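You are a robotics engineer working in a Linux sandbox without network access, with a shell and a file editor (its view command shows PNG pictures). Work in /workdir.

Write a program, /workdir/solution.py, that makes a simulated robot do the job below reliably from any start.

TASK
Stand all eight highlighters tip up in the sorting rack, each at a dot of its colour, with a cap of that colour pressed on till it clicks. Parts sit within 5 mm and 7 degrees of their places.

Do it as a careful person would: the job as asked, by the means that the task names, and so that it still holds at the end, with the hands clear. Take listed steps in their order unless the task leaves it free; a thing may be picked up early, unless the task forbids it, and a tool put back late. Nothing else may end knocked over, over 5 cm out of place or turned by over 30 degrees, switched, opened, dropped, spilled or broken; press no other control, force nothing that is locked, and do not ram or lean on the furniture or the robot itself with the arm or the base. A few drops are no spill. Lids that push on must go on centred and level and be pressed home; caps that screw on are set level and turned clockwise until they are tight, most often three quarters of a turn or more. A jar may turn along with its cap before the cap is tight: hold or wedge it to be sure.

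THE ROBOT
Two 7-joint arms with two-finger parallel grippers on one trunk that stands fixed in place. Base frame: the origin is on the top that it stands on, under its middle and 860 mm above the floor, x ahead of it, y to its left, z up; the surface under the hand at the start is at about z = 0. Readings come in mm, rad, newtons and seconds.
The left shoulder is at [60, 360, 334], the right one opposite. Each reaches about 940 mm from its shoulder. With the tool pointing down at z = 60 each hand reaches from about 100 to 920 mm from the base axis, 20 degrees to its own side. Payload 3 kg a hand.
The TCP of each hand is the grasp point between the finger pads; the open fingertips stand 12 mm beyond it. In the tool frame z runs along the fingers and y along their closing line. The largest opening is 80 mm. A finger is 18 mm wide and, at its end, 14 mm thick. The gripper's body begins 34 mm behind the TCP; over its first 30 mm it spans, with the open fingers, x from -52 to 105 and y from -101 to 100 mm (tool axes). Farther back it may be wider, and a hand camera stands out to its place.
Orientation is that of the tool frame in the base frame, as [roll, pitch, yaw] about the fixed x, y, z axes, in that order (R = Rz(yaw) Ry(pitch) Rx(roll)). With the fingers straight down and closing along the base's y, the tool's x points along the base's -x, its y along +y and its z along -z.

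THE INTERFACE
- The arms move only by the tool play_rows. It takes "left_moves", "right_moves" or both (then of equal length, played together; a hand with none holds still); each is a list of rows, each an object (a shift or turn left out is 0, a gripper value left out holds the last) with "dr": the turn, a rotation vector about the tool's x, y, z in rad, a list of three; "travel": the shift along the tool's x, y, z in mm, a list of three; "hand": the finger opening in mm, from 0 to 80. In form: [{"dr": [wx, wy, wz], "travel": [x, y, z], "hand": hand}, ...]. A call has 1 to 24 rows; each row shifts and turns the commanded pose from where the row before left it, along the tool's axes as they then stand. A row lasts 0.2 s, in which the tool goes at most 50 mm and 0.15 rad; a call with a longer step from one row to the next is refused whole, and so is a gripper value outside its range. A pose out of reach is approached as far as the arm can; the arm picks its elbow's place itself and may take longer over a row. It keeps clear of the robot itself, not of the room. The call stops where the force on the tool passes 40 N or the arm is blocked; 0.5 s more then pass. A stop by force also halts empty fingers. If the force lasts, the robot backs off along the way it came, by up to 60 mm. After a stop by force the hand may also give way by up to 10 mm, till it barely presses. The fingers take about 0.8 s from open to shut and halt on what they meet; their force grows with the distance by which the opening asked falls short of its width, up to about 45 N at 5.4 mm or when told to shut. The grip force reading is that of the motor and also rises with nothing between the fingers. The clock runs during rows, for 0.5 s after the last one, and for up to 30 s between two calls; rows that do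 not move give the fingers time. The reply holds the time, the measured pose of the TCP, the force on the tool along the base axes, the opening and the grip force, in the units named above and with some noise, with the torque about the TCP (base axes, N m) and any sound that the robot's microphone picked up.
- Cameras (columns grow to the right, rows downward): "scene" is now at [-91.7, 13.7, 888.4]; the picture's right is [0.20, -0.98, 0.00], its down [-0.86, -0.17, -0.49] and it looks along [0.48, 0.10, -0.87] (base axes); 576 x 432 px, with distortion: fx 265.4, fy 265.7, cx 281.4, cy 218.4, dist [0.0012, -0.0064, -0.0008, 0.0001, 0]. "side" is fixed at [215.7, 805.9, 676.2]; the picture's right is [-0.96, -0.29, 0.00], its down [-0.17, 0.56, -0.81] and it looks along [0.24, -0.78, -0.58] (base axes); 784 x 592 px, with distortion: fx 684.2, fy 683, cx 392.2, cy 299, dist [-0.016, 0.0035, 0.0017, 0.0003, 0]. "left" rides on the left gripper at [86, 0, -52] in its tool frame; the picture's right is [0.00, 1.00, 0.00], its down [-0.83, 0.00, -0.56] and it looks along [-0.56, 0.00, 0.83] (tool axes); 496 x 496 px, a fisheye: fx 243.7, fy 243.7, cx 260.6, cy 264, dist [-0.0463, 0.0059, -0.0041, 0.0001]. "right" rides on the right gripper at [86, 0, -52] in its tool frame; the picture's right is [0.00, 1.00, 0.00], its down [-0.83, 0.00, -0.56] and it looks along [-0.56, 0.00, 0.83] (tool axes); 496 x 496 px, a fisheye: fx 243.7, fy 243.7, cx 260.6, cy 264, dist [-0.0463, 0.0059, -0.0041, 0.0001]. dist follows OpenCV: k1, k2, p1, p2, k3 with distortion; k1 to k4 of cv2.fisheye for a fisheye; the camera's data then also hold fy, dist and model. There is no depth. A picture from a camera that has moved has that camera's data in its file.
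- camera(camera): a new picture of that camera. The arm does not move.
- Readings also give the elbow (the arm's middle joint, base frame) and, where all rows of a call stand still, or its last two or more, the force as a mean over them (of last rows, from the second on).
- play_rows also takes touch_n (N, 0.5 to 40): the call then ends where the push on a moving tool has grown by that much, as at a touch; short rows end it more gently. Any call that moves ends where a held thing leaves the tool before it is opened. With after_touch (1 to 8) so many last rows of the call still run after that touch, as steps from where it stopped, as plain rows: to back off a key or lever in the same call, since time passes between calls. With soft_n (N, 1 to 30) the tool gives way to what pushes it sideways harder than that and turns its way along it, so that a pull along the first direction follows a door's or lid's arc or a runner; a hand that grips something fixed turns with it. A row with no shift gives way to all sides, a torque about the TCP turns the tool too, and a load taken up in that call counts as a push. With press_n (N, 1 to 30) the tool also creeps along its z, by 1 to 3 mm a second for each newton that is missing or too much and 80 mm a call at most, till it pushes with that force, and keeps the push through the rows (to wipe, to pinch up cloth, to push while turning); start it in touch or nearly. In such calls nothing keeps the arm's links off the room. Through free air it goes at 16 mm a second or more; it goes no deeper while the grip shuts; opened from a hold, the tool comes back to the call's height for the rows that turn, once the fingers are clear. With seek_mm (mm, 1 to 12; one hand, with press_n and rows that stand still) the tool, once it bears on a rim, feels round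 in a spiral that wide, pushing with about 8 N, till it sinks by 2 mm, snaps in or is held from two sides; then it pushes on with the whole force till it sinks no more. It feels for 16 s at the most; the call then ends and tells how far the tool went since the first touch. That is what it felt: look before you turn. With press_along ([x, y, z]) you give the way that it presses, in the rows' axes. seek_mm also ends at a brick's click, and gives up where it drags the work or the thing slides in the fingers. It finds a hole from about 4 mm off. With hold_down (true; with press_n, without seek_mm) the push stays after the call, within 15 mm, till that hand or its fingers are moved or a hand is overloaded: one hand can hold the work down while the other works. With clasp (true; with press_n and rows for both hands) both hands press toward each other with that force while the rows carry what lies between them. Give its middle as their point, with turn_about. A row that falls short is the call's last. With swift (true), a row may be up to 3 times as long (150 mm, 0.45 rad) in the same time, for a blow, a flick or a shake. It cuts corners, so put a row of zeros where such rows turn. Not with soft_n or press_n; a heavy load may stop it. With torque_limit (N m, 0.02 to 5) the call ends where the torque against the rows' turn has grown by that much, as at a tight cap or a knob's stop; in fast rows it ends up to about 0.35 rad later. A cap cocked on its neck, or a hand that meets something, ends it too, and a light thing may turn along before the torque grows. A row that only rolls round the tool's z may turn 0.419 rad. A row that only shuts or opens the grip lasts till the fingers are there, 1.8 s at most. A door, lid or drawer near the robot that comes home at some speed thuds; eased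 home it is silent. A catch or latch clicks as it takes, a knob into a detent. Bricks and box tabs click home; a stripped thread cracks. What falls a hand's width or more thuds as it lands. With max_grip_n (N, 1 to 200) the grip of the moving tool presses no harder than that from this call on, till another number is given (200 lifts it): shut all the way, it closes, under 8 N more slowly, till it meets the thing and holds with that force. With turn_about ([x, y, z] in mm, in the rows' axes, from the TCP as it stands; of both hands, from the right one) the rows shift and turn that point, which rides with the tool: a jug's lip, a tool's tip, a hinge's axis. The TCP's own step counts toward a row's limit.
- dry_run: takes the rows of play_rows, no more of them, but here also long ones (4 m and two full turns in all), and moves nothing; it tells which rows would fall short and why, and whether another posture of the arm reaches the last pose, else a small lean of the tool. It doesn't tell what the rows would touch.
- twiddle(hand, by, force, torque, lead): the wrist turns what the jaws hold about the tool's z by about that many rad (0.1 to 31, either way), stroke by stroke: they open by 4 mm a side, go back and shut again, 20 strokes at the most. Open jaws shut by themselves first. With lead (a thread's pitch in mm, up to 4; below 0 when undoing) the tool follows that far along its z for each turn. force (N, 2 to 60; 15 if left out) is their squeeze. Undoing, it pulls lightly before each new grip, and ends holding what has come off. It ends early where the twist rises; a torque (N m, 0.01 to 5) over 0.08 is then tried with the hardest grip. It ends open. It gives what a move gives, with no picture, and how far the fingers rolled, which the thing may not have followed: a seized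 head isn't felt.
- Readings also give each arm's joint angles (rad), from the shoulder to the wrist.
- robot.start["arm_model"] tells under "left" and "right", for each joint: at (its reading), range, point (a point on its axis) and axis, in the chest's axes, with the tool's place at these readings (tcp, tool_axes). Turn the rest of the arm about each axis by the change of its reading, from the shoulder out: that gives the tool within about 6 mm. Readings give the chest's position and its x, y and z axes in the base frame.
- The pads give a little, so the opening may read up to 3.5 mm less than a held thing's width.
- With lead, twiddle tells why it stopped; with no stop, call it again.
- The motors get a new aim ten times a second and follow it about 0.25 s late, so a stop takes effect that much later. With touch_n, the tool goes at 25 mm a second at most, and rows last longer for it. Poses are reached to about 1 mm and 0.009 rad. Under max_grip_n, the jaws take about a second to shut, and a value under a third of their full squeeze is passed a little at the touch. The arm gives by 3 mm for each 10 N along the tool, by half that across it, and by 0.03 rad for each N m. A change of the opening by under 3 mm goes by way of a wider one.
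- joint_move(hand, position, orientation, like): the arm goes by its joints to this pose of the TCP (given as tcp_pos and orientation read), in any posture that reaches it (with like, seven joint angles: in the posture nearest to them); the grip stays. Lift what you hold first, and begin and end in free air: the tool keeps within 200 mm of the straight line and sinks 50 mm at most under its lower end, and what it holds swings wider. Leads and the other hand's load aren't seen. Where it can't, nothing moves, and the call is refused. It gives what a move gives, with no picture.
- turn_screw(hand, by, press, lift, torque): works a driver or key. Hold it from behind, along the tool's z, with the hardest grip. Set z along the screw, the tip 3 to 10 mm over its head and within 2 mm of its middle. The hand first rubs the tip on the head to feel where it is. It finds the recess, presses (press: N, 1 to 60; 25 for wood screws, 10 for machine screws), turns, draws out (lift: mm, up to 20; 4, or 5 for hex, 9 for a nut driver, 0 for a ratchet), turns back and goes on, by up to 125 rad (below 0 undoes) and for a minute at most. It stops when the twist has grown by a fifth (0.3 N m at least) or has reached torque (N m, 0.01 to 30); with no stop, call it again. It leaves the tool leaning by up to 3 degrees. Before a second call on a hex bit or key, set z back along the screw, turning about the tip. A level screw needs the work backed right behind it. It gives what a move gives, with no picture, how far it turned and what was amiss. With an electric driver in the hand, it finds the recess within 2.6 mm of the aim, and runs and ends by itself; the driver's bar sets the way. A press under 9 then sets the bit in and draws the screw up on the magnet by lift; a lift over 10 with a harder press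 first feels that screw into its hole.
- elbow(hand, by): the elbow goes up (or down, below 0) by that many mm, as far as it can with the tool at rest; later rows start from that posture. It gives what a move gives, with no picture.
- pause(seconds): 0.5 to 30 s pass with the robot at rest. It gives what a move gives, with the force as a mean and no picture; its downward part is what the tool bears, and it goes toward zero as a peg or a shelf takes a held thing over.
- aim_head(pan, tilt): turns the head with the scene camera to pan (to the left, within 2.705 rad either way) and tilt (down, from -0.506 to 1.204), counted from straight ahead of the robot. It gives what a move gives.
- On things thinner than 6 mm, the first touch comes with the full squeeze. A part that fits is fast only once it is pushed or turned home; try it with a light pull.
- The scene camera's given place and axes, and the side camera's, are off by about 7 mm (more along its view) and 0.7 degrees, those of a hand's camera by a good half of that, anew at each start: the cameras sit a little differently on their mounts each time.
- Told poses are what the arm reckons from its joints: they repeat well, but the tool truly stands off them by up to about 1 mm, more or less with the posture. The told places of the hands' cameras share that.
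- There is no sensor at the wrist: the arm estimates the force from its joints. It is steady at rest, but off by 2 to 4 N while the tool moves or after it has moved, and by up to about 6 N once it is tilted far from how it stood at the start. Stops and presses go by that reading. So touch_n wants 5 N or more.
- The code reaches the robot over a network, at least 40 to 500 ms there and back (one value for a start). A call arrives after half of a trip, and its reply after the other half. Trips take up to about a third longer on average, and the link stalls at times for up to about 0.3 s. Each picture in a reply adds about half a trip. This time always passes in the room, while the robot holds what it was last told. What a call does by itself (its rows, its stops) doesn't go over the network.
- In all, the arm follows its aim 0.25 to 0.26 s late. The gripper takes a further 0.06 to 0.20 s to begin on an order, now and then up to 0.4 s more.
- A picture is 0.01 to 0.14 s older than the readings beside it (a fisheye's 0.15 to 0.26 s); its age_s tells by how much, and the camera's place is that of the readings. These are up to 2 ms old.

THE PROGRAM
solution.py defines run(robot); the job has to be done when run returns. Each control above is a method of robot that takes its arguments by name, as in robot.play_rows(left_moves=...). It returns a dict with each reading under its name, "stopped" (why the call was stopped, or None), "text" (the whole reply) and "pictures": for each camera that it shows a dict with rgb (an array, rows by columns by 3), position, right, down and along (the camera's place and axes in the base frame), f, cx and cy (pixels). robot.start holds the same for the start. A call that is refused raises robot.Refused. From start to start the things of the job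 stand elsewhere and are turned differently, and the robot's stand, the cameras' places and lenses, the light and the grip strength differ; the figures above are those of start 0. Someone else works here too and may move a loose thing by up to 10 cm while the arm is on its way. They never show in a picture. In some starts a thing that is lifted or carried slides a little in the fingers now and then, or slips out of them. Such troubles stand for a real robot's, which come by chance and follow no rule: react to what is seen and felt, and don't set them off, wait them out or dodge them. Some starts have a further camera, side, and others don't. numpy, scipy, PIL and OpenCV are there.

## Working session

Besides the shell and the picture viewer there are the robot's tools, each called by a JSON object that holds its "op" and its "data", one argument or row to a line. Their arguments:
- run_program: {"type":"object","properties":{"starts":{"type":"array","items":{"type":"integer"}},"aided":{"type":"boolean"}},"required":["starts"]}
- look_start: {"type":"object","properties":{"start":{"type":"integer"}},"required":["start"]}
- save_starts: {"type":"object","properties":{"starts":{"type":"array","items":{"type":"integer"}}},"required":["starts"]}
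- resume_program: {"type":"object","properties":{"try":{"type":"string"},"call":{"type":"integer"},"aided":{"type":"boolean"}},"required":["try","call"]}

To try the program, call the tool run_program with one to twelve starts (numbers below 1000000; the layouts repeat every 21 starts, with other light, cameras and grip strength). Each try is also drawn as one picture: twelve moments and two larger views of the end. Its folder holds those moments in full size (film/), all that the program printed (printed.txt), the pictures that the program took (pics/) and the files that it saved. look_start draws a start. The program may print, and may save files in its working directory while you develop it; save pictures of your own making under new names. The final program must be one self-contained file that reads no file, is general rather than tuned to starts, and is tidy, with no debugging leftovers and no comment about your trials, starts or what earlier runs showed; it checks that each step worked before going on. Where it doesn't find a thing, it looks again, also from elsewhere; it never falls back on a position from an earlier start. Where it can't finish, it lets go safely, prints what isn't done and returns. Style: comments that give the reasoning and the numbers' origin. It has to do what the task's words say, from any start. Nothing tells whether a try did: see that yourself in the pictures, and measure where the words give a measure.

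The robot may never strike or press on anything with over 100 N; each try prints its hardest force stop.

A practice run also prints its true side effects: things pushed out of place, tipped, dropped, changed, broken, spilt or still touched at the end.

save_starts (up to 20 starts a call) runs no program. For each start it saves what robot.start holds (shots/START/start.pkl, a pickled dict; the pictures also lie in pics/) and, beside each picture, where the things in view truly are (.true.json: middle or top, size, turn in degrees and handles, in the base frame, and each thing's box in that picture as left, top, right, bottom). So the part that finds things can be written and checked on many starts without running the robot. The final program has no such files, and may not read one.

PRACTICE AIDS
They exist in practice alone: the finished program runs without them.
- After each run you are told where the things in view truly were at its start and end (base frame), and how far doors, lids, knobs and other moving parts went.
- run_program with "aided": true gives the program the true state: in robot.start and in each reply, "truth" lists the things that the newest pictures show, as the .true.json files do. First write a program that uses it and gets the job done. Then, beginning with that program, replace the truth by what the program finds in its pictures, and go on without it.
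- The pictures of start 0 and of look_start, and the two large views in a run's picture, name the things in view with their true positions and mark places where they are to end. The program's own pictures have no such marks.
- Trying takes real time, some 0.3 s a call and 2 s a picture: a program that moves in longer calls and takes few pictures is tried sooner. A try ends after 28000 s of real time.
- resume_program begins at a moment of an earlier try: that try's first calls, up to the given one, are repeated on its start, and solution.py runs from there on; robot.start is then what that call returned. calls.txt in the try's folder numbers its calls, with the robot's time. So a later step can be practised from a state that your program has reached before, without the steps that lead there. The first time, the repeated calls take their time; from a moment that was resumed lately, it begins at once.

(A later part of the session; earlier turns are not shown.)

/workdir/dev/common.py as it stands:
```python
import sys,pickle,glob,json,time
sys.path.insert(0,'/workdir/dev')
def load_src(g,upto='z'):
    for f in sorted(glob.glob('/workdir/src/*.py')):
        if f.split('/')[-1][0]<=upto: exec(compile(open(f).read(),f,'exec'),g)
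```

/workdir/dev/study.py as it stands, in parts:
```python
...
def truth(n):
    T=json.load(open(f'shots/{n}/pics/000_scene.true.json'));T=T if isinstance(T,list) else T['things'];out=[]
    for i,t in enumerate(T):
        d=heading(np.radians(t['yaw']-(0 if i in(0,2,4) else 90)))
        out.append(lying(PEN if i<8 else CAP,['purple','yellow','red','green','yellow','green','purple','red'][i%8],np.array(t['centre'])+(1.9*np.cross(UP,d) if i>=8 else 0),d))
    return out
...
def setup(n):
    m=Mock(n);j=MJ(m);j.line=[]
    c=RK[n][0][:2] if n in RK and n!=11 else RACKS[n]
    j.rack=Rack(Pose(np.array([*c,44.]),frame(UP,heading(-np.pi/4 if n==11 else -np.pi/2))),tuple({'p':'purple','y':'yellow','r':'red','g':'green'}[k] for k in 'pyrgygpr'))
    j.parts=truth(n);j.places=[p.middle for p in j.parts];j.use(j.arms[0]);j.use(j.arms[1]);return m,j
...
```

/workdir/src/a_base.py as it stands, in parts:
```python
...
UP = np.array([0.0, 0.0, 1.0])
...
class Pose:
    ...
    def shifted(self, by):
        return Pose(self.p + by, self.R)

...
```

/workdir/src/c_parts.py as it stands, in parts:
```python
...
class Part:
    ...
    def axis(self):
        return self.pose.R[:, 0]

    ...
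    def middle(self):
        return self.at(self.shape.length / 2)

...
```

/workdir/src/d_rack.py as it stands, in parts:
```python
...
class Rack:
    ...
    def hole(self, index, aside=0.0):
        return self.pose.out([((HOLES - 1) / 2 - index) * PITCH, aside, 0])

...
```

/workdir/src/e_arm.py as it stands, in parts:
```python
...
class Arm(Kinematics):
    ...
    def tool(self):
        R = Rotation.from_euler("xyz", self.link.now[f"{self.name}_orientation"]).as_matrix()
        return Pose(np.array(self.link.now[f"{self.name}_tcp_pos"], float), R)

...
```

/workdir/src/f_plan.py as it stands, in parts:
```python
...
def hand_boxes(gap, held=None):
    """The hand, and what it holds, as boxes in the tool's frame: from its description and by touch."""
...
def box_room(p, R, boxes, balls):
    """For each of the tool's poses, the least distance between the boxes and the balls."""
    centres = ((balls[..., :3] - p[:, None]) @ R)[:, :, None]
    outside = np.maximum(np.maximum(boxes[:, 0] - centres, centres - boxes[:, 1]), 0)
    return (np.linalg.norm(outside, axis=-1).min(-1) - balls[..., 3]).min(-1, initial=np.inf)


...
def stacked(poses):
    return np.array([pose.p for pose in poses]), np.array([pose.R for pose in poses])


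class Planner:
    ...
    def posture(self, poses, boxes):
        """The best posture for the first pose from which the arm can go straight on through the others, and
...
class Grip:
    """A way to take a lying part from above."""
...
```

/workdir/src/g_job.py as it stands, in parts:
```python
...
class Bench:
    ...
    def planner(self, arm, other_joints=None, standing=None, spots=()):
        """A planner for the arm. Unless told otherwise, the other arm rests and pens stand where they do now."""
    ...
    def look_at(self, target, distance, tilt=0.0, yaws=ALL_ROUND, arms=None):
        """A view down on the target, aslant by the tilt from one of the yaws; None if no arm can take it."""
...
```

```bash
        arm.play([{"hand": 0.0}, {}])
        self.held, self.link.clicked = way.held, False
        self.press_home()
        self.leave(hole, way, way.wait)

    # ---- the whole

    def take_stock(self, hole, where):
        """After a mishap at some place, find out what is in the hole and where the other parts are."""
        if np.linalg.norm((where - self.rack.hole(hole))[:2]) < 200:
            count, = self.inspect([hole])
            if count == 2 and self.done[hole] < 2:
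                self.done[hole] = 1
                self.press_loose_cap(hole)
            self.done[hole] = count
        self.search(where)

    def recover(self):
        """Get the hand clear after a mishap."""
        if self.arm.gap < 6:
            self.held = None
        if self.held is None and self.arm.gap < RELEASE[PEN]:
            self.arm.set_gap(RELEASE[CAP])
        self.back_off()

    def fill(self, hole):
        """Stand a pen in the hole and cap it. That takes four steps if all goes well."""
        attempt, mishap = 0, None
        for arm in self.arms:
            arm.barred.clear()
        for _ in range(30):
            try:
                if self.held is None and mishap is not None:
                    where, mishap = mishap, None
                    self.take_stock(hole, where)
                if self.done[hole] == 2 and self.held is None:
                    return
                wanted = (PEN, CAP, None)[self.done[hole]], self.rack.colours[hole]
                if self.held is None:
                    attempt = 0
                    self.fetch(hole, wanted[0])
                elif attempt < 3 and self.held.kind == wanted and self.held.axis[0] > 0.5:
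                    attempt += 1
                    self.place(hole, attempt - 1)
                else:
                    self.lay_down(hole)
            except Trouble as trouble:
                print(f"Hole {hole + 1}: {trouble}")
                mishap = self.arm.tool.p
                self.recover()
                if isinstance(trouble, DeadEnd):
                    return

    def finish(self):
        """Lay down what is still held, look over the rack and take the hands away."""
        for _ in range(3):
            try:
                if self.held is not None:
                    self.lay_down()
                if self.standing:
                    self.done = [min(pair) for pair in zip(self.done, self.inspect(range(HOLES)))]
                self.use(self.other(self.arm))
                self.use(self.other(self.arm))
                return
            except Trouble as trouble:
                print(f"While clearing away: {trouble}")
                self.recover()

    def report(self):
        if self.rack is None:
            return "Not done: no highlighter is in the rack."
        undone = [f"hole {hole + 1} ({colour}) has no {('pen', 'cap')[done]}"
                  for hole, (colour, done) in enumerate(zip(self.rack.colours, self.done)) if done < 2]
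        return "Not done: " + ", ".join(undone) + "." if undone else "All eight highlighters stand capped in the rack."


def run(robot):
    job = Job(robot)
    try:
        job.survey()
        for hole in range(HOLES):
            job.fill(hole)
    except Trouble as trouble:
        print(f"Giving up: {trouble}")
    job.finish()
    print(job.report())
''')
sub('src/g_job.py', '''        planner = self.planner(arm, self.other(arm).joints)
        for _, route in zip(range(4), iter(lambda: None, 0)):
            pass
''', '''        start = arm.joints
        for route in islice(self.planner(arm, self.other(arm).joints).routes(q, hand_boxes(arm.gap, self.held)), 4):
            try:
                for posture in route:
                    arm.swing(posture)
                return
            except Refusal:
                if np.abs(arm.joints - start).max() > 0.02:
                    break
        arm.barred.append(arm.tool_at(q))
        raise Trouble(f"no free way was found for the {arm.name} arm")
''')
EOF
cat > dev/study.py <<'EOF'
from common import *
load_src(globals())
np.set_printoptions(suppress=True,precision=2,linewidth=170)
def truth(n):
    T=json.load(open(f'shots/{n}/pics/000_scene.true.json'));T=T if isinstance(T,list) else T['things'];out=[]
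    for i,t in enumerate(T):
        d=heading(np.radians(t['yaw']-(0 if i in(0,2,4) else 90)))
        out.append(lying(PEN if i<8 else CAP,['purple','yellow','red','green','yellow','green','purple','red'][i%8],np.array(t['centre'])+(1.9*np.cross(UP,d) if i>=8 else 0),d))
    return out
RACKS={1:(480,-100),11:(518,-120),12:(480,-150),13:(430,-100),18:(480,-150),20:(480,-100)}
RK=pickle.load(open('dev/racks.pkl','rb'))
class Mock:
    class Refused(Exception): pass
    def __init__(s,n): s.start=pickle.load(open(f'shots/{n}/start.pkl','rb'));s.now=dict(s.start);s.K={h:Kinematics(s.start,h) for h in('left','right')};s.jm=0;s.now['heard']='snap'
    def set(s,h,q):
        p,R,_=s.K[h].forward(np.array([q]));s.now[h+'_joint angles']=list(q);s.now[h+'_tcp_pos']=p[0];s.now[h+'_orientation']=Rotation.from_matrix(R[0]).as_euler('xyz');return s.now
    def joint_move(s,hand,position,orientation,like): s.jm+=1;return s.set(hand,like)
    def play_rows(s,**k):
        h='left' if 'left_moves' in k else 'right';T=Pose(np.array(s.now[h+'_tcp_pos']),Rotation.from_euler('xyz',s.now[h+'_orientation']).as_matrix());moved=False
        for r in k[h+'_moves']:
            T=T@Pose(np.array(r.get('travel',[0,0,0.])),spin(r.get('dr',[0,0,0.])));moved|='travel' in r
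            if 'hand' in r: s.now[h+'_finger_gap']=max(r['hand'],14)
        if moved:
            q=s.K[h].postures(T);s.set(h,q[np.linalg.norm(q-s.now[h+'_joint angles'],axis=1).argmin()])
        return s.now
Arm.look=lambda s:'view'
class MJ(Job):
    def note(s,v): pass
    def measure_held(s,v): pass
    def sight_rack(s,v,h): pass
    def sight_lying(s,p): return p
    def sight_hole(s,v,h): return Part(PEN,'',Pose(s.rack.hole(h)*[1,1,0]+8*UP,frame(-s.rack.along,UP))) if s.done[h] else None
    def search(s,near=None): pass
    def inspect(s,holes): return [s.done[h] for h in holes]
    def pick(s,arm,g,q):
        cr=s.crowding(g);s.line.append(f"{g.part.colour[0]}{g.part.shape.name[0]}{arm.name[0].upper()}"+(f" cr{cr:.0f}" if cr>1.5 else '')+(f" l{g.lean}" if g.lean not in(.17,.3,.08) else '')+(f" k{g.skew}" if g.skew else '')+(' B' if g.backward else ''));Job.pick(s,arm,g,q)
    def lay_down(s,h=None): s.line[-1]+=' RELAY';Job.lay_down(s,h)
def setup(n):
    m=Mock(n);j=MJ(m);j.line=[]
    c=RK[n][0][:2] if n in RK and n!=11 else RACKS[n]
    j.rack=Rack(Pose(np.array([*c,44.]),frame(UP,heading(-np.pi/4 if n==11 else -np.pi/2))),tuple({'p':'purple','y':'yellow','r':'red','g':'green'}[k] for k in 'pyrgygpr'))
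    j.parts=truth(n);j.places=[p.middle for p in j.parts];j.use(j.arms[0]);j.use(j.arms[1]);return m,j
if __name__=='__main__':
  for n in eval(sys.argv[1]):
    m,j=setup(n);t0=time.time()
    look=''.join('x' if j.look_at(l,HIGH) is None else '.' for l in j.lookouts)
    for hole in range(8): j.fill(hole)
    across = np.arctan2(*j.rack.along[1::-1]) + np.array([0.5, -0.5]) * np.pi
    look+=' '+''.join('x' if j.look_at(j.rack.hole(h)+50*UP,250,.95,across+t) is None else '.' for h in(0,3.5,7) for t in(0,.6,-.6))
    j.finish()
    print(n,sum(j.done),look,f'{time.time()-t0:.0f}s jm{m.jm}','|'.join(j.line),flush=True)
EOF
python dev/t18.py | awk '{print $1,$3}' | sort | uniq -c; (python dev/study.py "range(0,21,2)" > /tmp/s0.txt 2>&1 &  python dev/study.py "range(1,21,2)" > /tmp/s1.txt 2>&1; wait); cat /tmp/s0.txt /tmp/s1.txt | cut -c1-220
```

```text
      8 0 0
     13 1 1
      9 2 2
0 16 ..... xx..x.x.. 29s jm75 ppL|pcL|ypL|ycL|rpL|rcL|gpL|gcL|ypR|ycL|gpR|gcR|ppL|pcR|rpR|rcR B RELAY|rcR
2 16 ..... xx..x.x.x 28s jm70 ppL|pcL|ypL|ycL|rpL|rcL|gpR|gcR|ypR|ycL|ppL l0.0 RELAY|gpL|gcL|ppL|pcR|rpR|rcR B RELAY|rcR
4 16 ..... xx..x..x. 26s jm72 ppL|pcR|ypR|ycL|rpL|rcL|gpR|gcR|ypL|ycL|gpL|gcL|ppL|pcL|rpL|rcL
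6 16 ..... xx..x.x.x 39s jm90 ppL|pcL|ypL|ycL k0.5 RELAY|ycR|rpR|rcL cr4|gpR|gcR|ypR|ycR l0.0 k0.5 B RELAY|ycR|gpR RELAY|gpR|gcL|ppL|pcR k0.5 RELAY|pcR|rpL|rcR B RELAY|rcL
8 16 ..... xx..x.x.x 27s jm71 ppL|pcL|ypL|ycL|rpL|rcL|gpR|gcR|ypR|ycR|gpR|gcL|ppL|pcR|rpR|rcR
10 16 ..... xx..x.xxx 34s jm77 ppL|pcL|ypL|ycL|rpL|rcL|gpR|gcR|ypR|ycR k-0.5 B RELAY|ycR|gpL|gcL|ppL|pcR k0.5 RELAY|pcR|rpR|rcR B RELAY|rcL
12 16 ..... xx..x.xx. 28s jm74 ppL|pcL|ypL|ycL|rpL|rcL|gpR|gcR|ypR|ycR|gpR|gcL|ppL|pcR|rpL|rcR B RELAY|rcR
14 16 ..... xx..x.x.x 28s jm68 ppL|pcL|ypL|ycL|rpL|rcL|gpL|gcL|ypR|ycL|gpR RELAY|gpR|gcR|ppR|pcR|rpR|rcL
16 16 ..... xx..x.xx. 29s jm73 ppL|pcL|ypL|ycL|rpL|rcL|gpR|gcR|ypR|ycL cr2|ppL l0.0 RELAY|gpL|gcL|ppR|pcR|rpR|rcR l0.0 B RELAY|rcR
18 16 ..... xx.xx.x.. 28s jm73 ppR|pcL|ypL|ycL|rpL|rcR|gpR|gcR|ypR|ycL cr3|ppL l-0.3 RELAY|gpL|gcL|ppL|pcR|rpL|rcL
20 16 ..... xx..x.xxx 26s jm67 ppL|pcL|ypL|ycL|rpL|rcL|gpR|gcR|ypR|ycL|gpL|gcL|ppL|pcR|rpR|rcR B RELAY|rcR
1 16 ..... xx..x.x.x 31s jm73 ppR|pcL|ypL|ycL|rpL|rcL|gpL|gcL|ypR|ycR|ppR l0.0 RELAY|gpR RELAY|gpR|gcR|ppR|pcR|rpR|rcR B RELAY|rcR
3 16 ..... xx..x.xx. 26s jm69 ppL|pcL|ypL|ycL|rpL|rcL|gpR|gcL|ypR|ycL cr2|gpL|gcR|ppL|pcR|rpR|rcL
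5 16 ..... xx..x.x.x 25s jm68 ppL|pcL|ypL|ycL|rpL|rcL|gpR|gcR|ypR|ycR|gpR|gcL|ppL|pcR|rpR|rcR B RELAY|rcR
7 16 ..... xx..x.xx. 31s jm73 ppL|pcL|ypL|ycL|rpL|rcL|gpR|gcR|ypR|ycL|ppL l0.0 RELAY|gpL|gcL|ppL|pcR|rpR|rcR B RELAY|rcR
9 16 ..... xx..x.xx. 35s jm66 ppL|pcL|ypL|ycL|rpL|rcL|gpR|gcR|ypR|ycL|gpL|gcL|ppL|pcR|rpR|rcR
11 16 ..... x.....x.. 30s jm88 ppL|pcR|ypL|ycL|rpL|rcL cr3|gpL|gcL|ypL|ycR|gpR|gcL|ppR|pcL|rpL|rcR l0.0 B RELAY|rcR
Hole 8: no red cap lies where a hand can take it
13 15 ..... xx....x.x 27s jm73 ppL|pcL|ypL|ycL|rpL|rcL|gpR|gcR|ypR|ycR|gpR|gcL|ppR|pcR k0.5 RELAY|pcR|rpR
15 16 ..... xx..x.x.. 28s jm78 ppL|pcL|ypL|ycL|rpL|rcL|gpR|gcL|ypR|ycL|gpL|gcR|ppL|pcR|rpR|rcR B RELAY|rcR
17 16 ..... xx..x.x.. 29s jm75 ppR|pcL|ypL|ycL|rpL|rcL|gpR|gcR|ypR|ycL|ppL l0.0 RELAY|gpL|gcL|ppR|pcR|rpR|rcR B RELAY|rcR
19 16 ..... xx..x.x.x 26s jm70 ppL|pcL|ypL|ycL|rpL|rcL|gpR|gcR|ypR|ycR|gpL|gcL|ppL|pcR|rpR|rcR
```

```bash
cd /workdir && cat > dev/t20.py <<'EOF'
from study import *
for n in range(21):
    P=truth(n);foot=np.array([60,360,0.])
    print(n,' '.join(f"{p.colour[0]}{p.shape.name[0]}:{np.linalg.norm((p.middle-foot)[:2]):.0f}@{np.round(p.middle[:2]).astype(int).tolist()}/{np.degrees(np.arctan2(*p.axis[1::-1])):.0f}" for p in P if np.linalg.norm((p.middle-foot)[:2])<200 or np.linalg.norm(p.middle[:2])<150))
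m,j=setup(13);part=j.parts[10];j.parts=[part]
for arm in j.arms:
    pl=j.planner(arm)
    for lean in (0,.3,-.3,.5,-.5):
        row=[]
        for b in(False,True):
            for k in(0,.5,-.5,.9,-.9):
                g=Grip(part,24,lean,40,b,k);r=box_room(*stacked([g.tool]),hand_boxes(40),pl.things)[0];c=pl.posture([g.hover,g.tool],hand_boxes(40))[1];c2=pl.posture([g.tool.shifted(50*UP),g.tool],hand_boxes(40))[1]
                row.append(f'{r:4.0f}/{c:.1f}/{c2:.1f}')
        print(arm.name,lean,' '.join(row))
m,j=setup(0);j.done=[2]*8
for h in(0,3.5,7):
  for tilt in(.6,.75,.95):
    print(h,tilt,''.join('x' if j.look_at(j.rack.hole(h)+50*UP,250,tilt,[y]) is None else '.' for y in np.arange(16)*np.pi/8))
EOF
python dev/t20.py
```

```text
0 rc:189@[235, 290]/-171
1 gp:181@[215, 266]/-101 rc:196@[256, 356]/-180
2 gp:200@[226, 249]/-89 rc:200@[259, 344]/-177
3 
4 
5 rc:198@[258, 356]/165
6 gp:153@[170, 253]/-96 yc:379@[144, -10]/-84 pc:169@[213, 287]/-86
7 
8 
9 
10 gp:163@[177, 246]/-94 rc:187@[247, 363]/179 pc:179@[233, 313]/-87
11 gp:446@[108, -83]/-44 rc:290@[120, 77]/-138 pc:396@[126, -31]/-42
12 rc:174@[191, 246]/-169
13 gp:154@[155, 239]/-97 rc:120@[179, 345]/-178 pc:191@[244, 307]/-84
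14 gp:181@[218, 271]/-95
15 rc:193@[247, 311]/178
16 
17 rc:189@[236, 290]/-178
18 
19 
20 rc:173@[233, 351]/170
right 0  -94/inf/inf  -62/inf/inf  -91/inf/inf  -80/inf/inf  -55/inf/inf  -43/inf/inf  -47/inf/inf  -46/inf/inf  -80/inf/inf  -53/inf/inf
right 0.3 -112/inf/inf  -70/inf/inf  -97/inf/inf -103/inf/inf  -76/inf/inf  -21/inf/inf  -28/inf/inf  -25/inf/inf  -61/inf/inf  -34/inf/inf
right -0.3  -74/inf/inf  -57/inf/inf  -75/inf/inf  -61/inf/inf  -50/inf/inf  -66/inf/inf  -70/inf/inf  -68/inf/inf -103/inf/inf  -76/inf/inf
right 0.5 -118/inf/inf  -90/inf/inf -106/inf/inf -108/inf/inf  -96/inf/inf  -11/inf/inf  -26/inf/inf  -17/inf/inf  -49/inf/inf  -29/inf/inf
right -0.5  -53/inf/inf  -48/inf/inf  -56/inf/inf  -49/inf/inf  -43/inf/inf  -87/inf/inf  -90/inf/inf  -86/inf/inf -108/inf/inf  -96/inf/inf
left 0  -94/inf/inf  -62/inf/inf  -91/inf/inf  -80/inf/inf  -55/inf/inf  -43/inf/inf  -47/inf/inf  -46/inf/inf  -80/inf/inf  -53/inf/inf
left 0.3 -112/inf/inf  -70/inf/inf  -97/inf/inf -103/inf/inf  -76/inf/inf  -21/inf/inf  -28/inf/inf  -25/inf/inf  -61/inf/inf  -34/inf/inf
left -0.3  -74/inf/inf  -57/inf/inf  -75/inf/inf  -61/inf/inf  -50/inf/inf  -66/inf/inf  -70/inf/inf  -68/inf/inf -103/inf/inf  -76/inf/inf
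left 0.5 -118/inf/inf  -90/inf/inf -106/inf/inf -108/inf/inf  -96/inf/inf  -11/inf/inf  -26/inf/inf  -17/inf/inf  -49/inf/inf  -29/inf/inf
left -0.5  -53/inf/inf  -48/inf/inf  -56/inf/inf  -49/inf/inf  -43/inf/inf  -87/inf/inf  -90/inf/inf  -86/inf/inf -108/inf/inf  -96/inf/inf
0 0.6 xx......xxxxxxxx
0 0.75 xx..x...xxxxxxxx
0 0.95 xx.xxx..xxxxxxxx
3.5 0.6 xx.......xxxxxxx
3.5 0.75 xx.......xxxxxxx
3.5 0.95 xx.......xxxxxxx
7 0.6 x.............xx
7 0.75 xx........xxxxxx
7 0.95 xx......x.xxxxxx
```

```bash
cd /workdir && ls && wc -l src/*.py dev/*.py && cat build.sh && cat src/a_base.py src/b_view.py
```

```text
build.sh
dev
pics
runs
shots
solution.py
src
src_v1
start0
view
   105 src/a_base.py
    89 src/b_view.py
   185 src/c_parts.py
    99 src/d_rack.py
   198 src/e_arm.py
   217 src/f_plan.py
   614 src/g_job.py
    53 dev/ba0.py
    13 dev/calls.py
     5 dev/common.py
    62 dev/kin.py
    15 dev/mont.py
    26 dev/mont2.py
    37 dev/replay.py
    12 dev/show.py
    51 dev/study.py
    26 dev/t1.py
    19 dev/t10.py
    13 dev/t11.py
     9 dev/t12.py
    27 dev/t13.py
    13 dev/t14.py
    10 dev/t15.py
    30 dev/t16.py
    13 dev/t17.py
    20 dev/t18.py
     9 dev/t19.py
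    17 dev/t2.py
    18 dev/t20.py
    22 dev/t3.py
    37 dev/t4.py
    28 dev/t5.py
    20 dev/t6.py
    15 dev/t7.py
    23 dev/t8.py
    30 dev/t9.py
   114 dev/xlib.py
   107 dev/z_debug.py
  2401 total
#!/bin/bash
# usage: build.sh            -> final ; build.sh debug [LAST] [RESUME tuple]
cd /workdir; cat src/*.py > solution.py
if [ "$1" = debug ]; then cat dev/z_debug.py >> solution.py; echo "LAST = ${2:-8}" >> solution.py; echo "RESUME = ${3:-None}" >> solution.py; fi
python -c "import ast;ast.parse(open('/workdir/solution.py').read())" && wc -l solution.py
"""Stand eight highlighters tip up in the sorting rack and click a cap onto each.

A part is gripped across its body from above, its top toward the hand's camera. A quarter turn of the
hand then stands it upright, with the camera looking down along it at the rack. The hand comes in along
the row of holes, so the rack is filled from its far end, pen and cap in turn: what already stands is
then always beyond the fingertips.

Lengths are in mm, angles in rad, and places in the base frame unless a comment says otherwise.
"""
from dataclasses import dataclass, replace
from itertools import combinations, islice, product

import cv2
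import numpy as np
from scipy.optimize import least_squares
from scipy.spatial.transform import Rotation

UP = np.array([0.0, 0.0, 1.0])
COLOURS = ("red", "yellow", "green", "purple")

# The rack, as measured with the hand's camera and by touch: a block with one row of holes and a
# coloured dot on either side of each hole. Its half size takes in the foot that stands out around it.
HOLES = 8
PITCH = 34.0
DOT_OFFSET = 20.5
DOT_RADIUS = 7.5
RACK_TOP = 44.0
HOLE_FLOOR = 8.0
CAP_SEAT = 104.0  # the level of a cap's mouth once it has clicked onto a standing pen
RACK_HALF = np.array([143.0, 36.0])

# The hand's camera in the tool's frame, from the robot's description; columns: right, down, along.
CAMERA_PLACE = np.array([86.0, 0.0, -52.0])
CAMERA_AXES = np.array([[0.0, -0.8275, -0.5615], [1.0, 0.0, 0.0], [0.0, -0.5615, 0.8275]])
FIELD = 1.06  # the fisheye's circle ends a little beyond this angle from its axis


# ---------------------------------------------------------------------------------------------- geometry

def unit(v):
    v = np.asarray(v, float)
    return v / np.linalg.norm(v, axis=-1, keepdims=True)


def heading(angle):
    return np.array([np.cos(angle), np.sin(angle), 0.0])


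def spin(vector):
    return Rotation.from_rotvec(vector).as_matrix()


def frame(z, x):
    """The axes whose z is given and whose x is as near to the given one as it can be."""
    z = unit(z)
    x = unit(x - z * (np.asarray(x) @ z))
    return np.stack([x, np.cross(z, x), z], axis=1)


def apply(R, v):
    """Matrices times vectors, for stacks of either."""
    return np.einsum("...ij,...j->...i", R, v)


def segment_distance(points, a, b):
    along = np.clip((points - a) @ (b - a) / ((b - a) @ (b - a)), 0, 1)
    return np.linalg.norm(points - a - along[..., None] * (b - a), axis=-1)


def half_widths(points):
    """Of a flat patch of points, the narrow and the wide one; for a disc both are its radius."""
    return 2 * np.sqrt(np.abs(np.linalg.eigvalsh(np.cov(points[:, :2].T))))


def through_box(eye, points, corner, opposite):
    """Whether the lines of sight from the eye to the points pass through an axis-aligned box."""
    sight = points - eye + 1e-9
    a, b = (np.asarray(corner) - eye) / sight, (np.asarray(opposite) - eye) / sight
    return np.maximum(np.minimum(a, b).max(-1), 0) < np.minimum(np.maximum(a, b).min(-1), 1)


@dataclass(frozen=True, eq=False)
class Pose:
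    p: np.ndarray
    R: np.ndarray

    def out(self, points):
        """From this frame to the one that it is given in."""
        return np.asarray(points, float) @ self.R.T + self.p

    def into(self, points):
        return (np.asarray(points, float) - self.p) @ self.R

    def shifted(self, by):
        return Pose(self.p + by, self.R)

    def inverse(self):
        return Pose(-self.R.T @ self.p, self.R.T)

    def __matmul__(self, other):
        return Pose(self.out(other.p), self.R @ other.R)

    def distance(self, other):
        """In mm; a turn counts by how far it moves the hand's corners, 100 mm out."""
        return np.linalg.norm(self.p - other.p) + 100 * Rotation.from_matrix(self.R.T @ other.R).magnitude()


# ------------------------------------------------------------------------------------------------ vision

class View:
    """A picture from a hand's fisheye camera, with the parts' colours picked out."""

    def __init__(self, picture, tool, mount, gap):
        self.tool, self.camera, self.gap = tool, tool @ mount, gap
        self.focal = np.array([picture["f"], picture.get("fy", picture["f"])])
        self.centre = np.array([picture["cx"], picture["cy"]])
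        self.dist = picture["dist"]
        self.rgb = cv2.GaussianBlur(np.asarray(picture["rgb"], np.float32), (0, 0), 0.6)
        red, green, blue = np.moveaxis(self.rgb, 2, 0)
        self.light = red + green + blue

        # Wood, white, grey and black, in light or shadow, all lie in one plane of colour space. The
        # distance from that plane (the tint) is positive for red and purple, negative for yellow and
        # green, and a highlight does not change it. The plane is fitted anew for each colour cast.
        pixels = self.rgb[::6, ::6].reshape(-1, 3)
        pixels = pixels[(pixels.sum(1) > 120) & (pixels.max(1) < 245)]
        weights = np.array([0.55, 0.45])
        for tolerance in (0.06, 0.03, 0.02):
            plain = pixels[np.abs(pixels[:, ::2] @ weights - pixels[:, 1]) < tolerance * pixels[:, 1]]
            if len(plain) > 200:
                weights = np.linalg.lstsq(plain[:, ::2], plain[:, 1], rcond=None)[0]
        self.tint = (weights[0] * red + weights[1] * blue - green).astype(np.float32)

        # The limits lie at about 0.4 of each colour's own share of tint, clear of the rack's brown (0.04).
        share = self.tint / (self.light + 40)
        greens = (share < -0.10) & (green > 1.25 * red)
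        green_fringe = cv2.dilate(greens.astype(np.uint8), np.ones((5, 5), np.uint8)) > 0
        masks = {"red": (share > 0.095) & (red > 1.25 * blue),
                 "yellow": (share < -0.045) & (green > 1.25 * blue) & ~green_fringe,
                 "green": greens,
                 "purple": (share > 0.055) & (blue > red)}
        self.masks = {colour: mask.astype(np.float32) for colour, mask in masks.items()}

    def pixels(self, points):
        x, y, z = np.moveaxis(self.camera.into(points), -1, 0)
        r = np.hypot(x, y) + 1e-9
        angle = np.arctan2(r, z)
        scale = angle * np.polyval(np.r_[self.dist[::-1], 1], np.minimum(angle, 1.3) ** 2) / r
        return np.stack([x * scale, y * scale], -1) * self.focal + self.centre

    def on_level(self, pixels, z):
        """Where the rays through the pixels meet the level z; far off for those that miss it."""
        flat = (pixels - self.centre) / self.focal
        r = np.linalg.norm(flat, axis=-1, keepdims=True) + 1e-9
        angle = r
        for _ in range(5):
            angle = r / np.polyval(np.r_[self.dist[::-1], 1], np.minimum(angle, 1.3) ** 2)
        rays = np.concatenate([flat / r * np.sin(angle), np.cos(angle)], -1) @ self.camera.R.T
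        return self.camera.p + rays * (z - self.camera.p[2]) / np.minimum(rays[..., 2:], -1e-3)

    def sample(self, image, pixels):
        return cv2.remap(image, pixels.astype(np.float32), None, cv2.INTER_LINEAR)

    def tint_of(self, colour, pixels):
        """How much of the colour there is at the pixels: the tint, but for the other colour of its sign."""
        sign, other = {"red": (1, "purple"), "purple": (1, "red"),
                       "yellow": (-1, "green"), "green": (-1, "yellow")}[colour]
        return np.maximum(sign * self.sample(self.tint, pixels), 0) * (1 - self.sample(self.masks[other], pixels))

    def shows(self, points):
        """Which of the points lie in the lens's circle and are not behind the fingers or the hand."""
        seen = unit(self.camera.into(points))[..., 2] > np.cos(FIELD)
        seen &= ((self.pixels(points) > 3) & (self.pixels(points) < np.array(self.tint.shape[::-1]) - 4)).all(-1)
        eye, points = self.tool.into(self.camera.p), self.tool.into(points)
        boxes = [((-30, -104, -90), (24, 104, -32))]
        for side in (1, -1):
            boxes += [((-10, side * (self.gap / 2 + 0.5), -11), (10, side * (self.gap / 2 + 16), 13)),
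                      ((-12, side * (self.gap / 2 + 3), -34), (12, side * (self.gap / 2 + 29), -7))]
        for corner, opposite in boxes:
            seen &= ~through_box(eye, points, corner, opposite)
        return seen

    def mm_per_pixel(self, point):
        return float(np.linalg.norm(point - self.camera.p) / self.focal[0])

    def blobs(self, colour, least):
        """The pixels of each patch of a colour; the closing joins what a black ring or lettering parts."""
        mask = cv2.morphologyEx(self.masks[colour].astype(np.uint8), cv2.MORPH_CLOSE, np.ones((3, 3), np.uint8))
        count, labels, stats, _ = cv2.connectedComponentsWithStats(mask)
        for i in range(1, count):
            left, top, width, height, area = stats[i]
            if area >= least:
                rows, columns = np.nonzero(labels[top:top + height, left:left + width] == i)
                yield np.stack([columns + left, rows + top], 1).astype(float)
```

```bash
cd /workdir && cat src/c_parts.py src/d_rack.py
```

```text
class Shape:
    """A kind of part as a body of revolution about x, from its foot (a pen's tail, a cap's mouth) up."""

    def __init__(self, name, profile, unsure):
        self.name, self.profile, self.unsure = name, profile, unsure
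        self.length, self.radius = np.max(profile, axis=0)
        around = np.linspace(0, 2 * np.pi, 36, endpoint=False)
        self.skin = np.array([(s, r * np.cos(a), r * np.sin(a)) for s, r in profile for a in around])


# Profiles (height, radius) read off close pictures. Unsure are the stretches where the colour's edge is
# not the convex outline: the step at the pen's shoulder, its chisel nib, and the cap's black ring.
PEN = Shape("pen", [(0, 4.8), (0.7, 5.4), (2, 5.7), (30, 6.3), (60, 6.65), (96.5, 6.85), (104, 5.8), (110, 5.2),
                    (116, 4.2), (120, 3.3), (123.5, 2.4), (129, 1.2)], unsure=[(96.6, 105), (123, 130)])
CAP = Shape("cap", [(0, 7.6), (0.5, 7.8), (15, 7.85), (28, 7.75), (36, 7.5), (43, 7.1), (46, 6.7), (47.4, 6.0),
                    (48, 4.8)], unsure=[(41.5, 46)])
CAPPED = Shape("capped pen", PEN.profile[:5] + [(CAP_SEAT - HOLE_FLOOR + s, r) for s, r in CAP.profile],
               unsure=[(137.5, 142)])
NIB = HOLE_FLOOR + PEN.length  # the level of a standing pen's tip
RING = 44.0  # the height of the ring on a cap
COARSEST = 1.6  # mm per pixel; in coarser pictures the two ends of a part look alike
ON_TABLE = (10, 5, 0.01, 1e-4, 0.2)  # how a lying part may be off its guess, see fit()


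@dataclass(frozen=True, eq=False)
class Part:
    shape: Shape
    colour: str
    pose: Pose
    grain: float = 0.0  # mm per pixel of the picture that it was measured in

    def at(self, height):
        return self.pose.p + np.multiply.outer(height, self.axis)

    @property
    def axis(self):
        return self.pose.R[:, 0]

    @property
    def middle(self):
        return self.at(self.shape.length / 2)

    @property
    def kind(self):
        return self.shape, self.colour

    def distance(self, points):
        """From the part's axis."""
        return segment_distance(points, self.at(0), self.at(self.shape.length))

    def same(self, other):
        """Whether both may be the one part: the middles of two cannot lie closer than a part is thick."""
        return self.kind == other.kind and np.linalg.norm(self.middle - other.middle) < 13

    def carried(self, by):
        return replace(self, pose=by @ self.pose)

    def __str__(self):
        return f"{self.colour} {self.shape.name}"


def lying(shape, colour, middle, direction):
    """A part on the table. The pen's barrel thickens toward its shoulder, which lifts that end."""
    slope, foot_level = (0.011, 5.9) if shape is PEN else (0.0, shape.radius)
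    axis = unit(unit(direction * [1, 1, 0]) + slope * UP)
    foot = (middle - axis * shape.length / 2) * [1, 1, 0] + foot_level * UP
    return Part(shape, colour, Pose(foot, frame(UP - axis * axis[2], axis)))


def outline(view, part):
    """Points of the part's outline in its own frame, with their pixels and outward normals."""
    skin = part.shape.skin
    rays = view.camera.into(part.pose.out(skin))
    rays = rays @ frame(rays.mean(0), np.array([1.0, 0.0, 0.0]))
    hull = cv2.convexHull((1000 * rays[:, :2] / rays[:, 2:]).astype(np.float32), returnPoints=False)[:, 0]
    loop = skin[np.r_[hull, hull[0]]]
    way = np.r_[0, np.cumsum(np.linalg.norm(np.diff(view.pixels(part.pose.out(loop)), axis=0), axis=1))]
    points = np.stack([np.interp(np.linspace(0, way[-1], 140, endpoint=False), way, c) for c in loop.T], 1)
    pixels = view.pixels(part.pose.out(points))
    normals = unit(np.roll(pixels, -1, 0) - np.roll(pixels, 1, 0) + 1e-9) @ [[0, -1], [1, 0]]
    sure = np.all([(points[:, 0] < low) | (points[:, 0] > high) for low, high in part.shape.unsure], axis=0)
    return points[sure], pixels[sure], normals[sure]


def edge_offsets(view, colour, pixels, normals, reach):
    """How far along each normal the nearest place is where the colour ends; nan where there is none."""
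    steps = np.arange(-reach - 2.5, reach + 2.6, 0.5)
    tint = view.tint_of(colour, pixels[:, None] + steps[:, None] * normals[:, None])
    means = (tint[:, :-3] + tint[:, 1:-2] + tint[:, 2:-1] + tint[:, 3:]) / 4
    inner, outer = means[:, :-5], means[:, 5:]
    fall = inner - outer
    before, here, after = fall[:, :-2], fall[:, 1:-1], fall[:, 2:]
    # The grain of the tint is about 1.5 grey levels.
    edge = (here >= before) & (here > after) & (here > 4.5) & (outer < 0.6 * inner)[:, 1:-1]
    offsets = np.where(edge, steps[5:-5] + 0.25 * (after - before) / (2 * here - before - after + 1e-6), np.inf)
    nearest = offsets[np.arange(len(offsets)), np.abs(offsets).argmin(1)]
    return np.where(np.isfinite(nearest), nearest, np.nan)


def fit(view, part, spread, pivot, hidden=None):
    """Move a part till its outline lies on the edges of its colour.

    spread says how far it may be from the guess: along its own x, y, z and about y and z at the height
    pivot. Returns the part and the share of its visible outline that then lies on an edge.
    """
    spread, pivot = np.array(spread, float), np.array([pivot, 0.0, 0.0])

    def moved(change):
        R = spin(np.r_[0, change[3:]])
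        return replace(part, pose=part.pose @ Pose(pivot + change[:3] - R @ pivot, R))

    change, share = np.zeros(5), 0.0
    for reach in (12, 8, 5, 3, 3, 3):
        now = moved(change * spread)
        points, pixels, normals = outline(view, now)
        seen = view.shows(now.pose.out(points))
        if hidden is not None:
            seen &= ~hidden(now.pose.out(points))
        offsets = edge_offsets(view, part.colour, pixels, normals, reach)
        use = seen & np.isfinite(offsets)
        if use.sum() < 20:
            return part, 0.0
        share = np.sum(np.abs(offsets[use]) < 1.0) / seen.sum()
        slopes = np.stack([((view.pixels(moved((change + step) * spread).pose.out(points)) - pixels) * normals).sum(1)
                           for step in 0.01 * np.eye(5)], 1)[use] / 0.01
        # Neighbouring edges err alike, so each counts as if it were off by a pixel; outliers count less.
        weighted = slopes.T / (1 + (offsets[use] / (reach / 3)) ** 2)
        change += np.linalg.solve(weighted @ slopes + np.eye(5), weighted @ offsets[use] - change)
    return moved(change * spread), share


def ring_darkness(view, cap):
    """By what share the colour dips where the cap's ring should be, on the side toward the camera."""
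    eye = cap.pose.into(view.camera.p)
    around = np.arctan2(eye[2], eye[1]) + np.linspace(-0.7, 0.7, 7)
    heights = np.array([RING - 10, RING - 7, RING - 1, RING, RING + 1])
    points = np.stack(np.broadcast_arrays(heights[:, None], 7.1 * np.cos(around), 7.1 * np.sin(around)), -1)
    tint = view.tint_of(cap.colour, view.pixels(cap.pose.out(points))).mean(1)
    return 1 - tint[2:].min() / (tint[:2].mean() + 1e-6)


def patches(view, colour, hidden, known):
    """The patches of a colour as points on the table, but for what is hidden or belongs to a known part."""
    for blob in view.blobs(colour, 25):
        points = view.on_level(blob, 7.0)
        keep = ~hidden(points)
        for part in known:
            if part.colour == colour:
                keep &= part.distance(points) > part.shape.radius + 1.5 * view.mm_per_pixel(part.middle) ** 2
        if keep.sum() >= 25:
            yield points[keep]


def lying_parts(view, hidden, known=()):
    """The pens and caps that the view shows whole, lying on the table, other than the known ones."""
    found = []
    for colour in COLOURS:
        def covered(points):
            return np.any([hidden(points)] + [part.distance(points) < part.shape.radius + 2
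                                              for part in known if part.colour == colour], axis=0)

        for points in patches(view, colour, hidden, known):
            grain = view.mm_per_pixel(points.mean(0))
            direction = np.linalg.eigh(np.cov(points.T))[1][:, 2]
            along = (points - points.mean(0)) @ direction
            middle = points.mean(0) + direction * (along.min() + along.max()) / 2
            shape = PEN if np.ptp(along) > (PEN.length + CAP.length) / 2 else CAP
            if grain > COARSEST or not 0.7 < np.ptp(along) / shape.length < 1.5:
                continue
            tries = []
            for sign in (1, -1):
                guess = lying(shape, colour, middle, sign * direction)
                part, share = fit(view, guess, ON_TABLE, shape.length / 2, covered)
                tries.append((share + (ring_darkness(view, part) if shape is CAP else 0), share, part))
            _, share, part = max(tries, key=lambda t: t[0])
            if share > 0.7 and in_full_view(view, part, hidden):
                found.append(replace(part, grain=grain))
    return found


def in_full_view(view, part, hidden):
    points = part.at(np.linspace(-3, part.shape.length + 3, 12))
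    return view.mm_per_pixel(part.middle) < COARSEST and view.shows(points).all() and not hidden(points).any()


def dots_in(view):
    """The colour, place and pixel of each patch that has the size and roundness of a dot on the rack's top."""
    found = []
    rim = (DOT_RADIUS + 1.5) * np.array([heading(a) for a in np.arange(0, 6.2, np.pi / 4)])
    for colour in COLOURS:
        for blob in view.blobs(colour, 15):
            points = view.on_level(blob, RACK_TOP)
            place = points.mean(0)
            narrow, wide = half_widths(points)
            sized = abs(narrow + wide - 2 * DOT_RADIUS) < 2 + view.mm_per_pixel(place)
            if sized and wide < 1.25 * narrow and view.shows(place + rim).all():
                found.append((colour, place, blob.mean(0)))
    return found


def holes_in(view):
    """The colours and places, in their order, of the longest row of holes whose two dots the view shows."""
    pairs = [(a[0], (a[1] + b[1]) / 2, unit(np.cross(UP, a[1] - b[1]))) for a, b in combinations(dots_in(view), 2)
             if a[0] == b[0] and abs(np.linalg.norm(a[1] - b[1]) - 2 * DOT_OFFSET) < 3.5]
    rows = [sorted((pair for pair in pairs if np.linalg.norm(np.cross(pair[1] - middle, along)) < PITCH / 2),
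                   key=lambda pair: pair[1] @ along) for _, middle, along in pairs]
    row = max(rows, key=len, default=[])
    return tuple(pair[0] for pair in row), np.array([pair[1] for pair in row])


@dataclass(frozen=True, eq=False)
class Rack:
    """The frame lies in the middle of the top, with x toward hole 0, the one that is filled first."""
    pose: Pose
    colours: tuple

    @staticmethod
    def find(view):
        """The rack, if the view shows the pair of dots of each of its holes."""
        colours, holes = holes_in(view)
        if len(holes) != HOLES or np.any(np.abs(np.linalg.norm(np.diff(holes, axis=0), axis=1) - PITCH) > 4):
            return None
        return Rack(Pose(holes.mean(0), frame(UP, holes[0] - holes[-1])), colours)

    @property
    def along(self):
        return self.pose.R[:, 0]

    def hole(self, index, aside=0.0):
        return self.pose.out([((HOLES - 1) / 2 - index) * PITCH, aside, 0])

    def moved(self, x, y, turned=0.0):
        return replace(self, pose=Pose(self.pose.p + [x, y, 0], spin(turned * UP) @ self.pose.R))

    def reversed(self):
        return replace(self.moved(0, 0, np.pi), colours=self.colours[::-1])

    def dots(self):
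        return np.array([self.hole(i, side * DOT_OFFSET) for i in range(HOLES) for side in (1, -1)])

    def balls(self):
        """The block as two layers of points, close enough that no finger fits between them."""
        grid = np.meshgrid(*(np.linspace(-half, half, int(half / 6)) for half in RACK_HALF), [0, 8 - RACK_TOP])
        points = self.pose.out(np.stack(grid, -1).reshape(-1, 3))
        return np.c_[points, np.full(len(points), 0.5)]

    def match(self, view):
        """Which of the rack's dots the view shows near their places, and at which pixels."""
        dots, numbers, pixels = self.dots(), [], []
        for colour, place, pixel in dots_in(view):
            number = np.linalg.norm(dots - place, axis=1).argmin()
            if self.colours[number // 2] == colour and np.linalg.norm(dots[number] - place) < 14:
                numbers.append(number)
                pixels.append(pixel)
        return np.array(numbers, int), np.array(pixels).reshape(-1, 2)

    def content(self, view, hole):
        """How many parts the view shows in a hole (0, the pen, or the pen and its cap), and how they stand."""
        foot = Pose(self.hole(hole) * [1, 1, 0] + HOLE_FLOOR * UP, frame(-self.along, UP))
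        top = foot.out([(CAPPED.length - 1, y, z) for y, z in product((-2.5, 0, 2.5), repeat=2)])
        capped = view.sample(view.masks[self.colours[hole]], view.pixels(top)[None]).mean() > 0.5
        guess = Part(CAPPED if capped else PEN, self.colours[hole], foot)
        part, share = fit(view, guess, (1, 1, 1, 0.02, 0.02), 0, lambda points: points[..., 2] < RACK_TOP + 4)
        # Things behind an empty hole give up to a third of an outline; a clip may hide nearly half of one.
        if share < 0.45 or np.linalg.norm(part.middle - guess.middle) > 6:
            return 0, None
        return 1 + int(capped), part


def calibrated(rack, mount, views):
    """The rack's place and the camera's true seat on the hand that best explain the dots in all views."""
    matches = [rack.match(view) for view in views]

    def errors(x):
        dots, seat = rack.moved(*x[:3]).dots(), mount @ Pose(x[3:6], spin(x[6:]))
        off = [view.pixels((view.camera @ (view.tool @ seat).inverse()).out(dots[numbers])) - pixels
               for view, (numbers, pixels) in zip(views, matches)]
        # The camera sits within about 4 mm and 0.008 rad of its told place; a dot is found to 0.3 pixels.
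        return np.r_[np.concatenate(off).ravel() / 0.3, x[3:6] / 4, x[6:] / 0.008]

    best = least_squares(errors, np.zeros(9), loss="soft_l1", x_scale="jac")
    return rack.moved(*best.x[:3]), mount @ Pose(best.x[3:6], spin(best.x[6:]))
```

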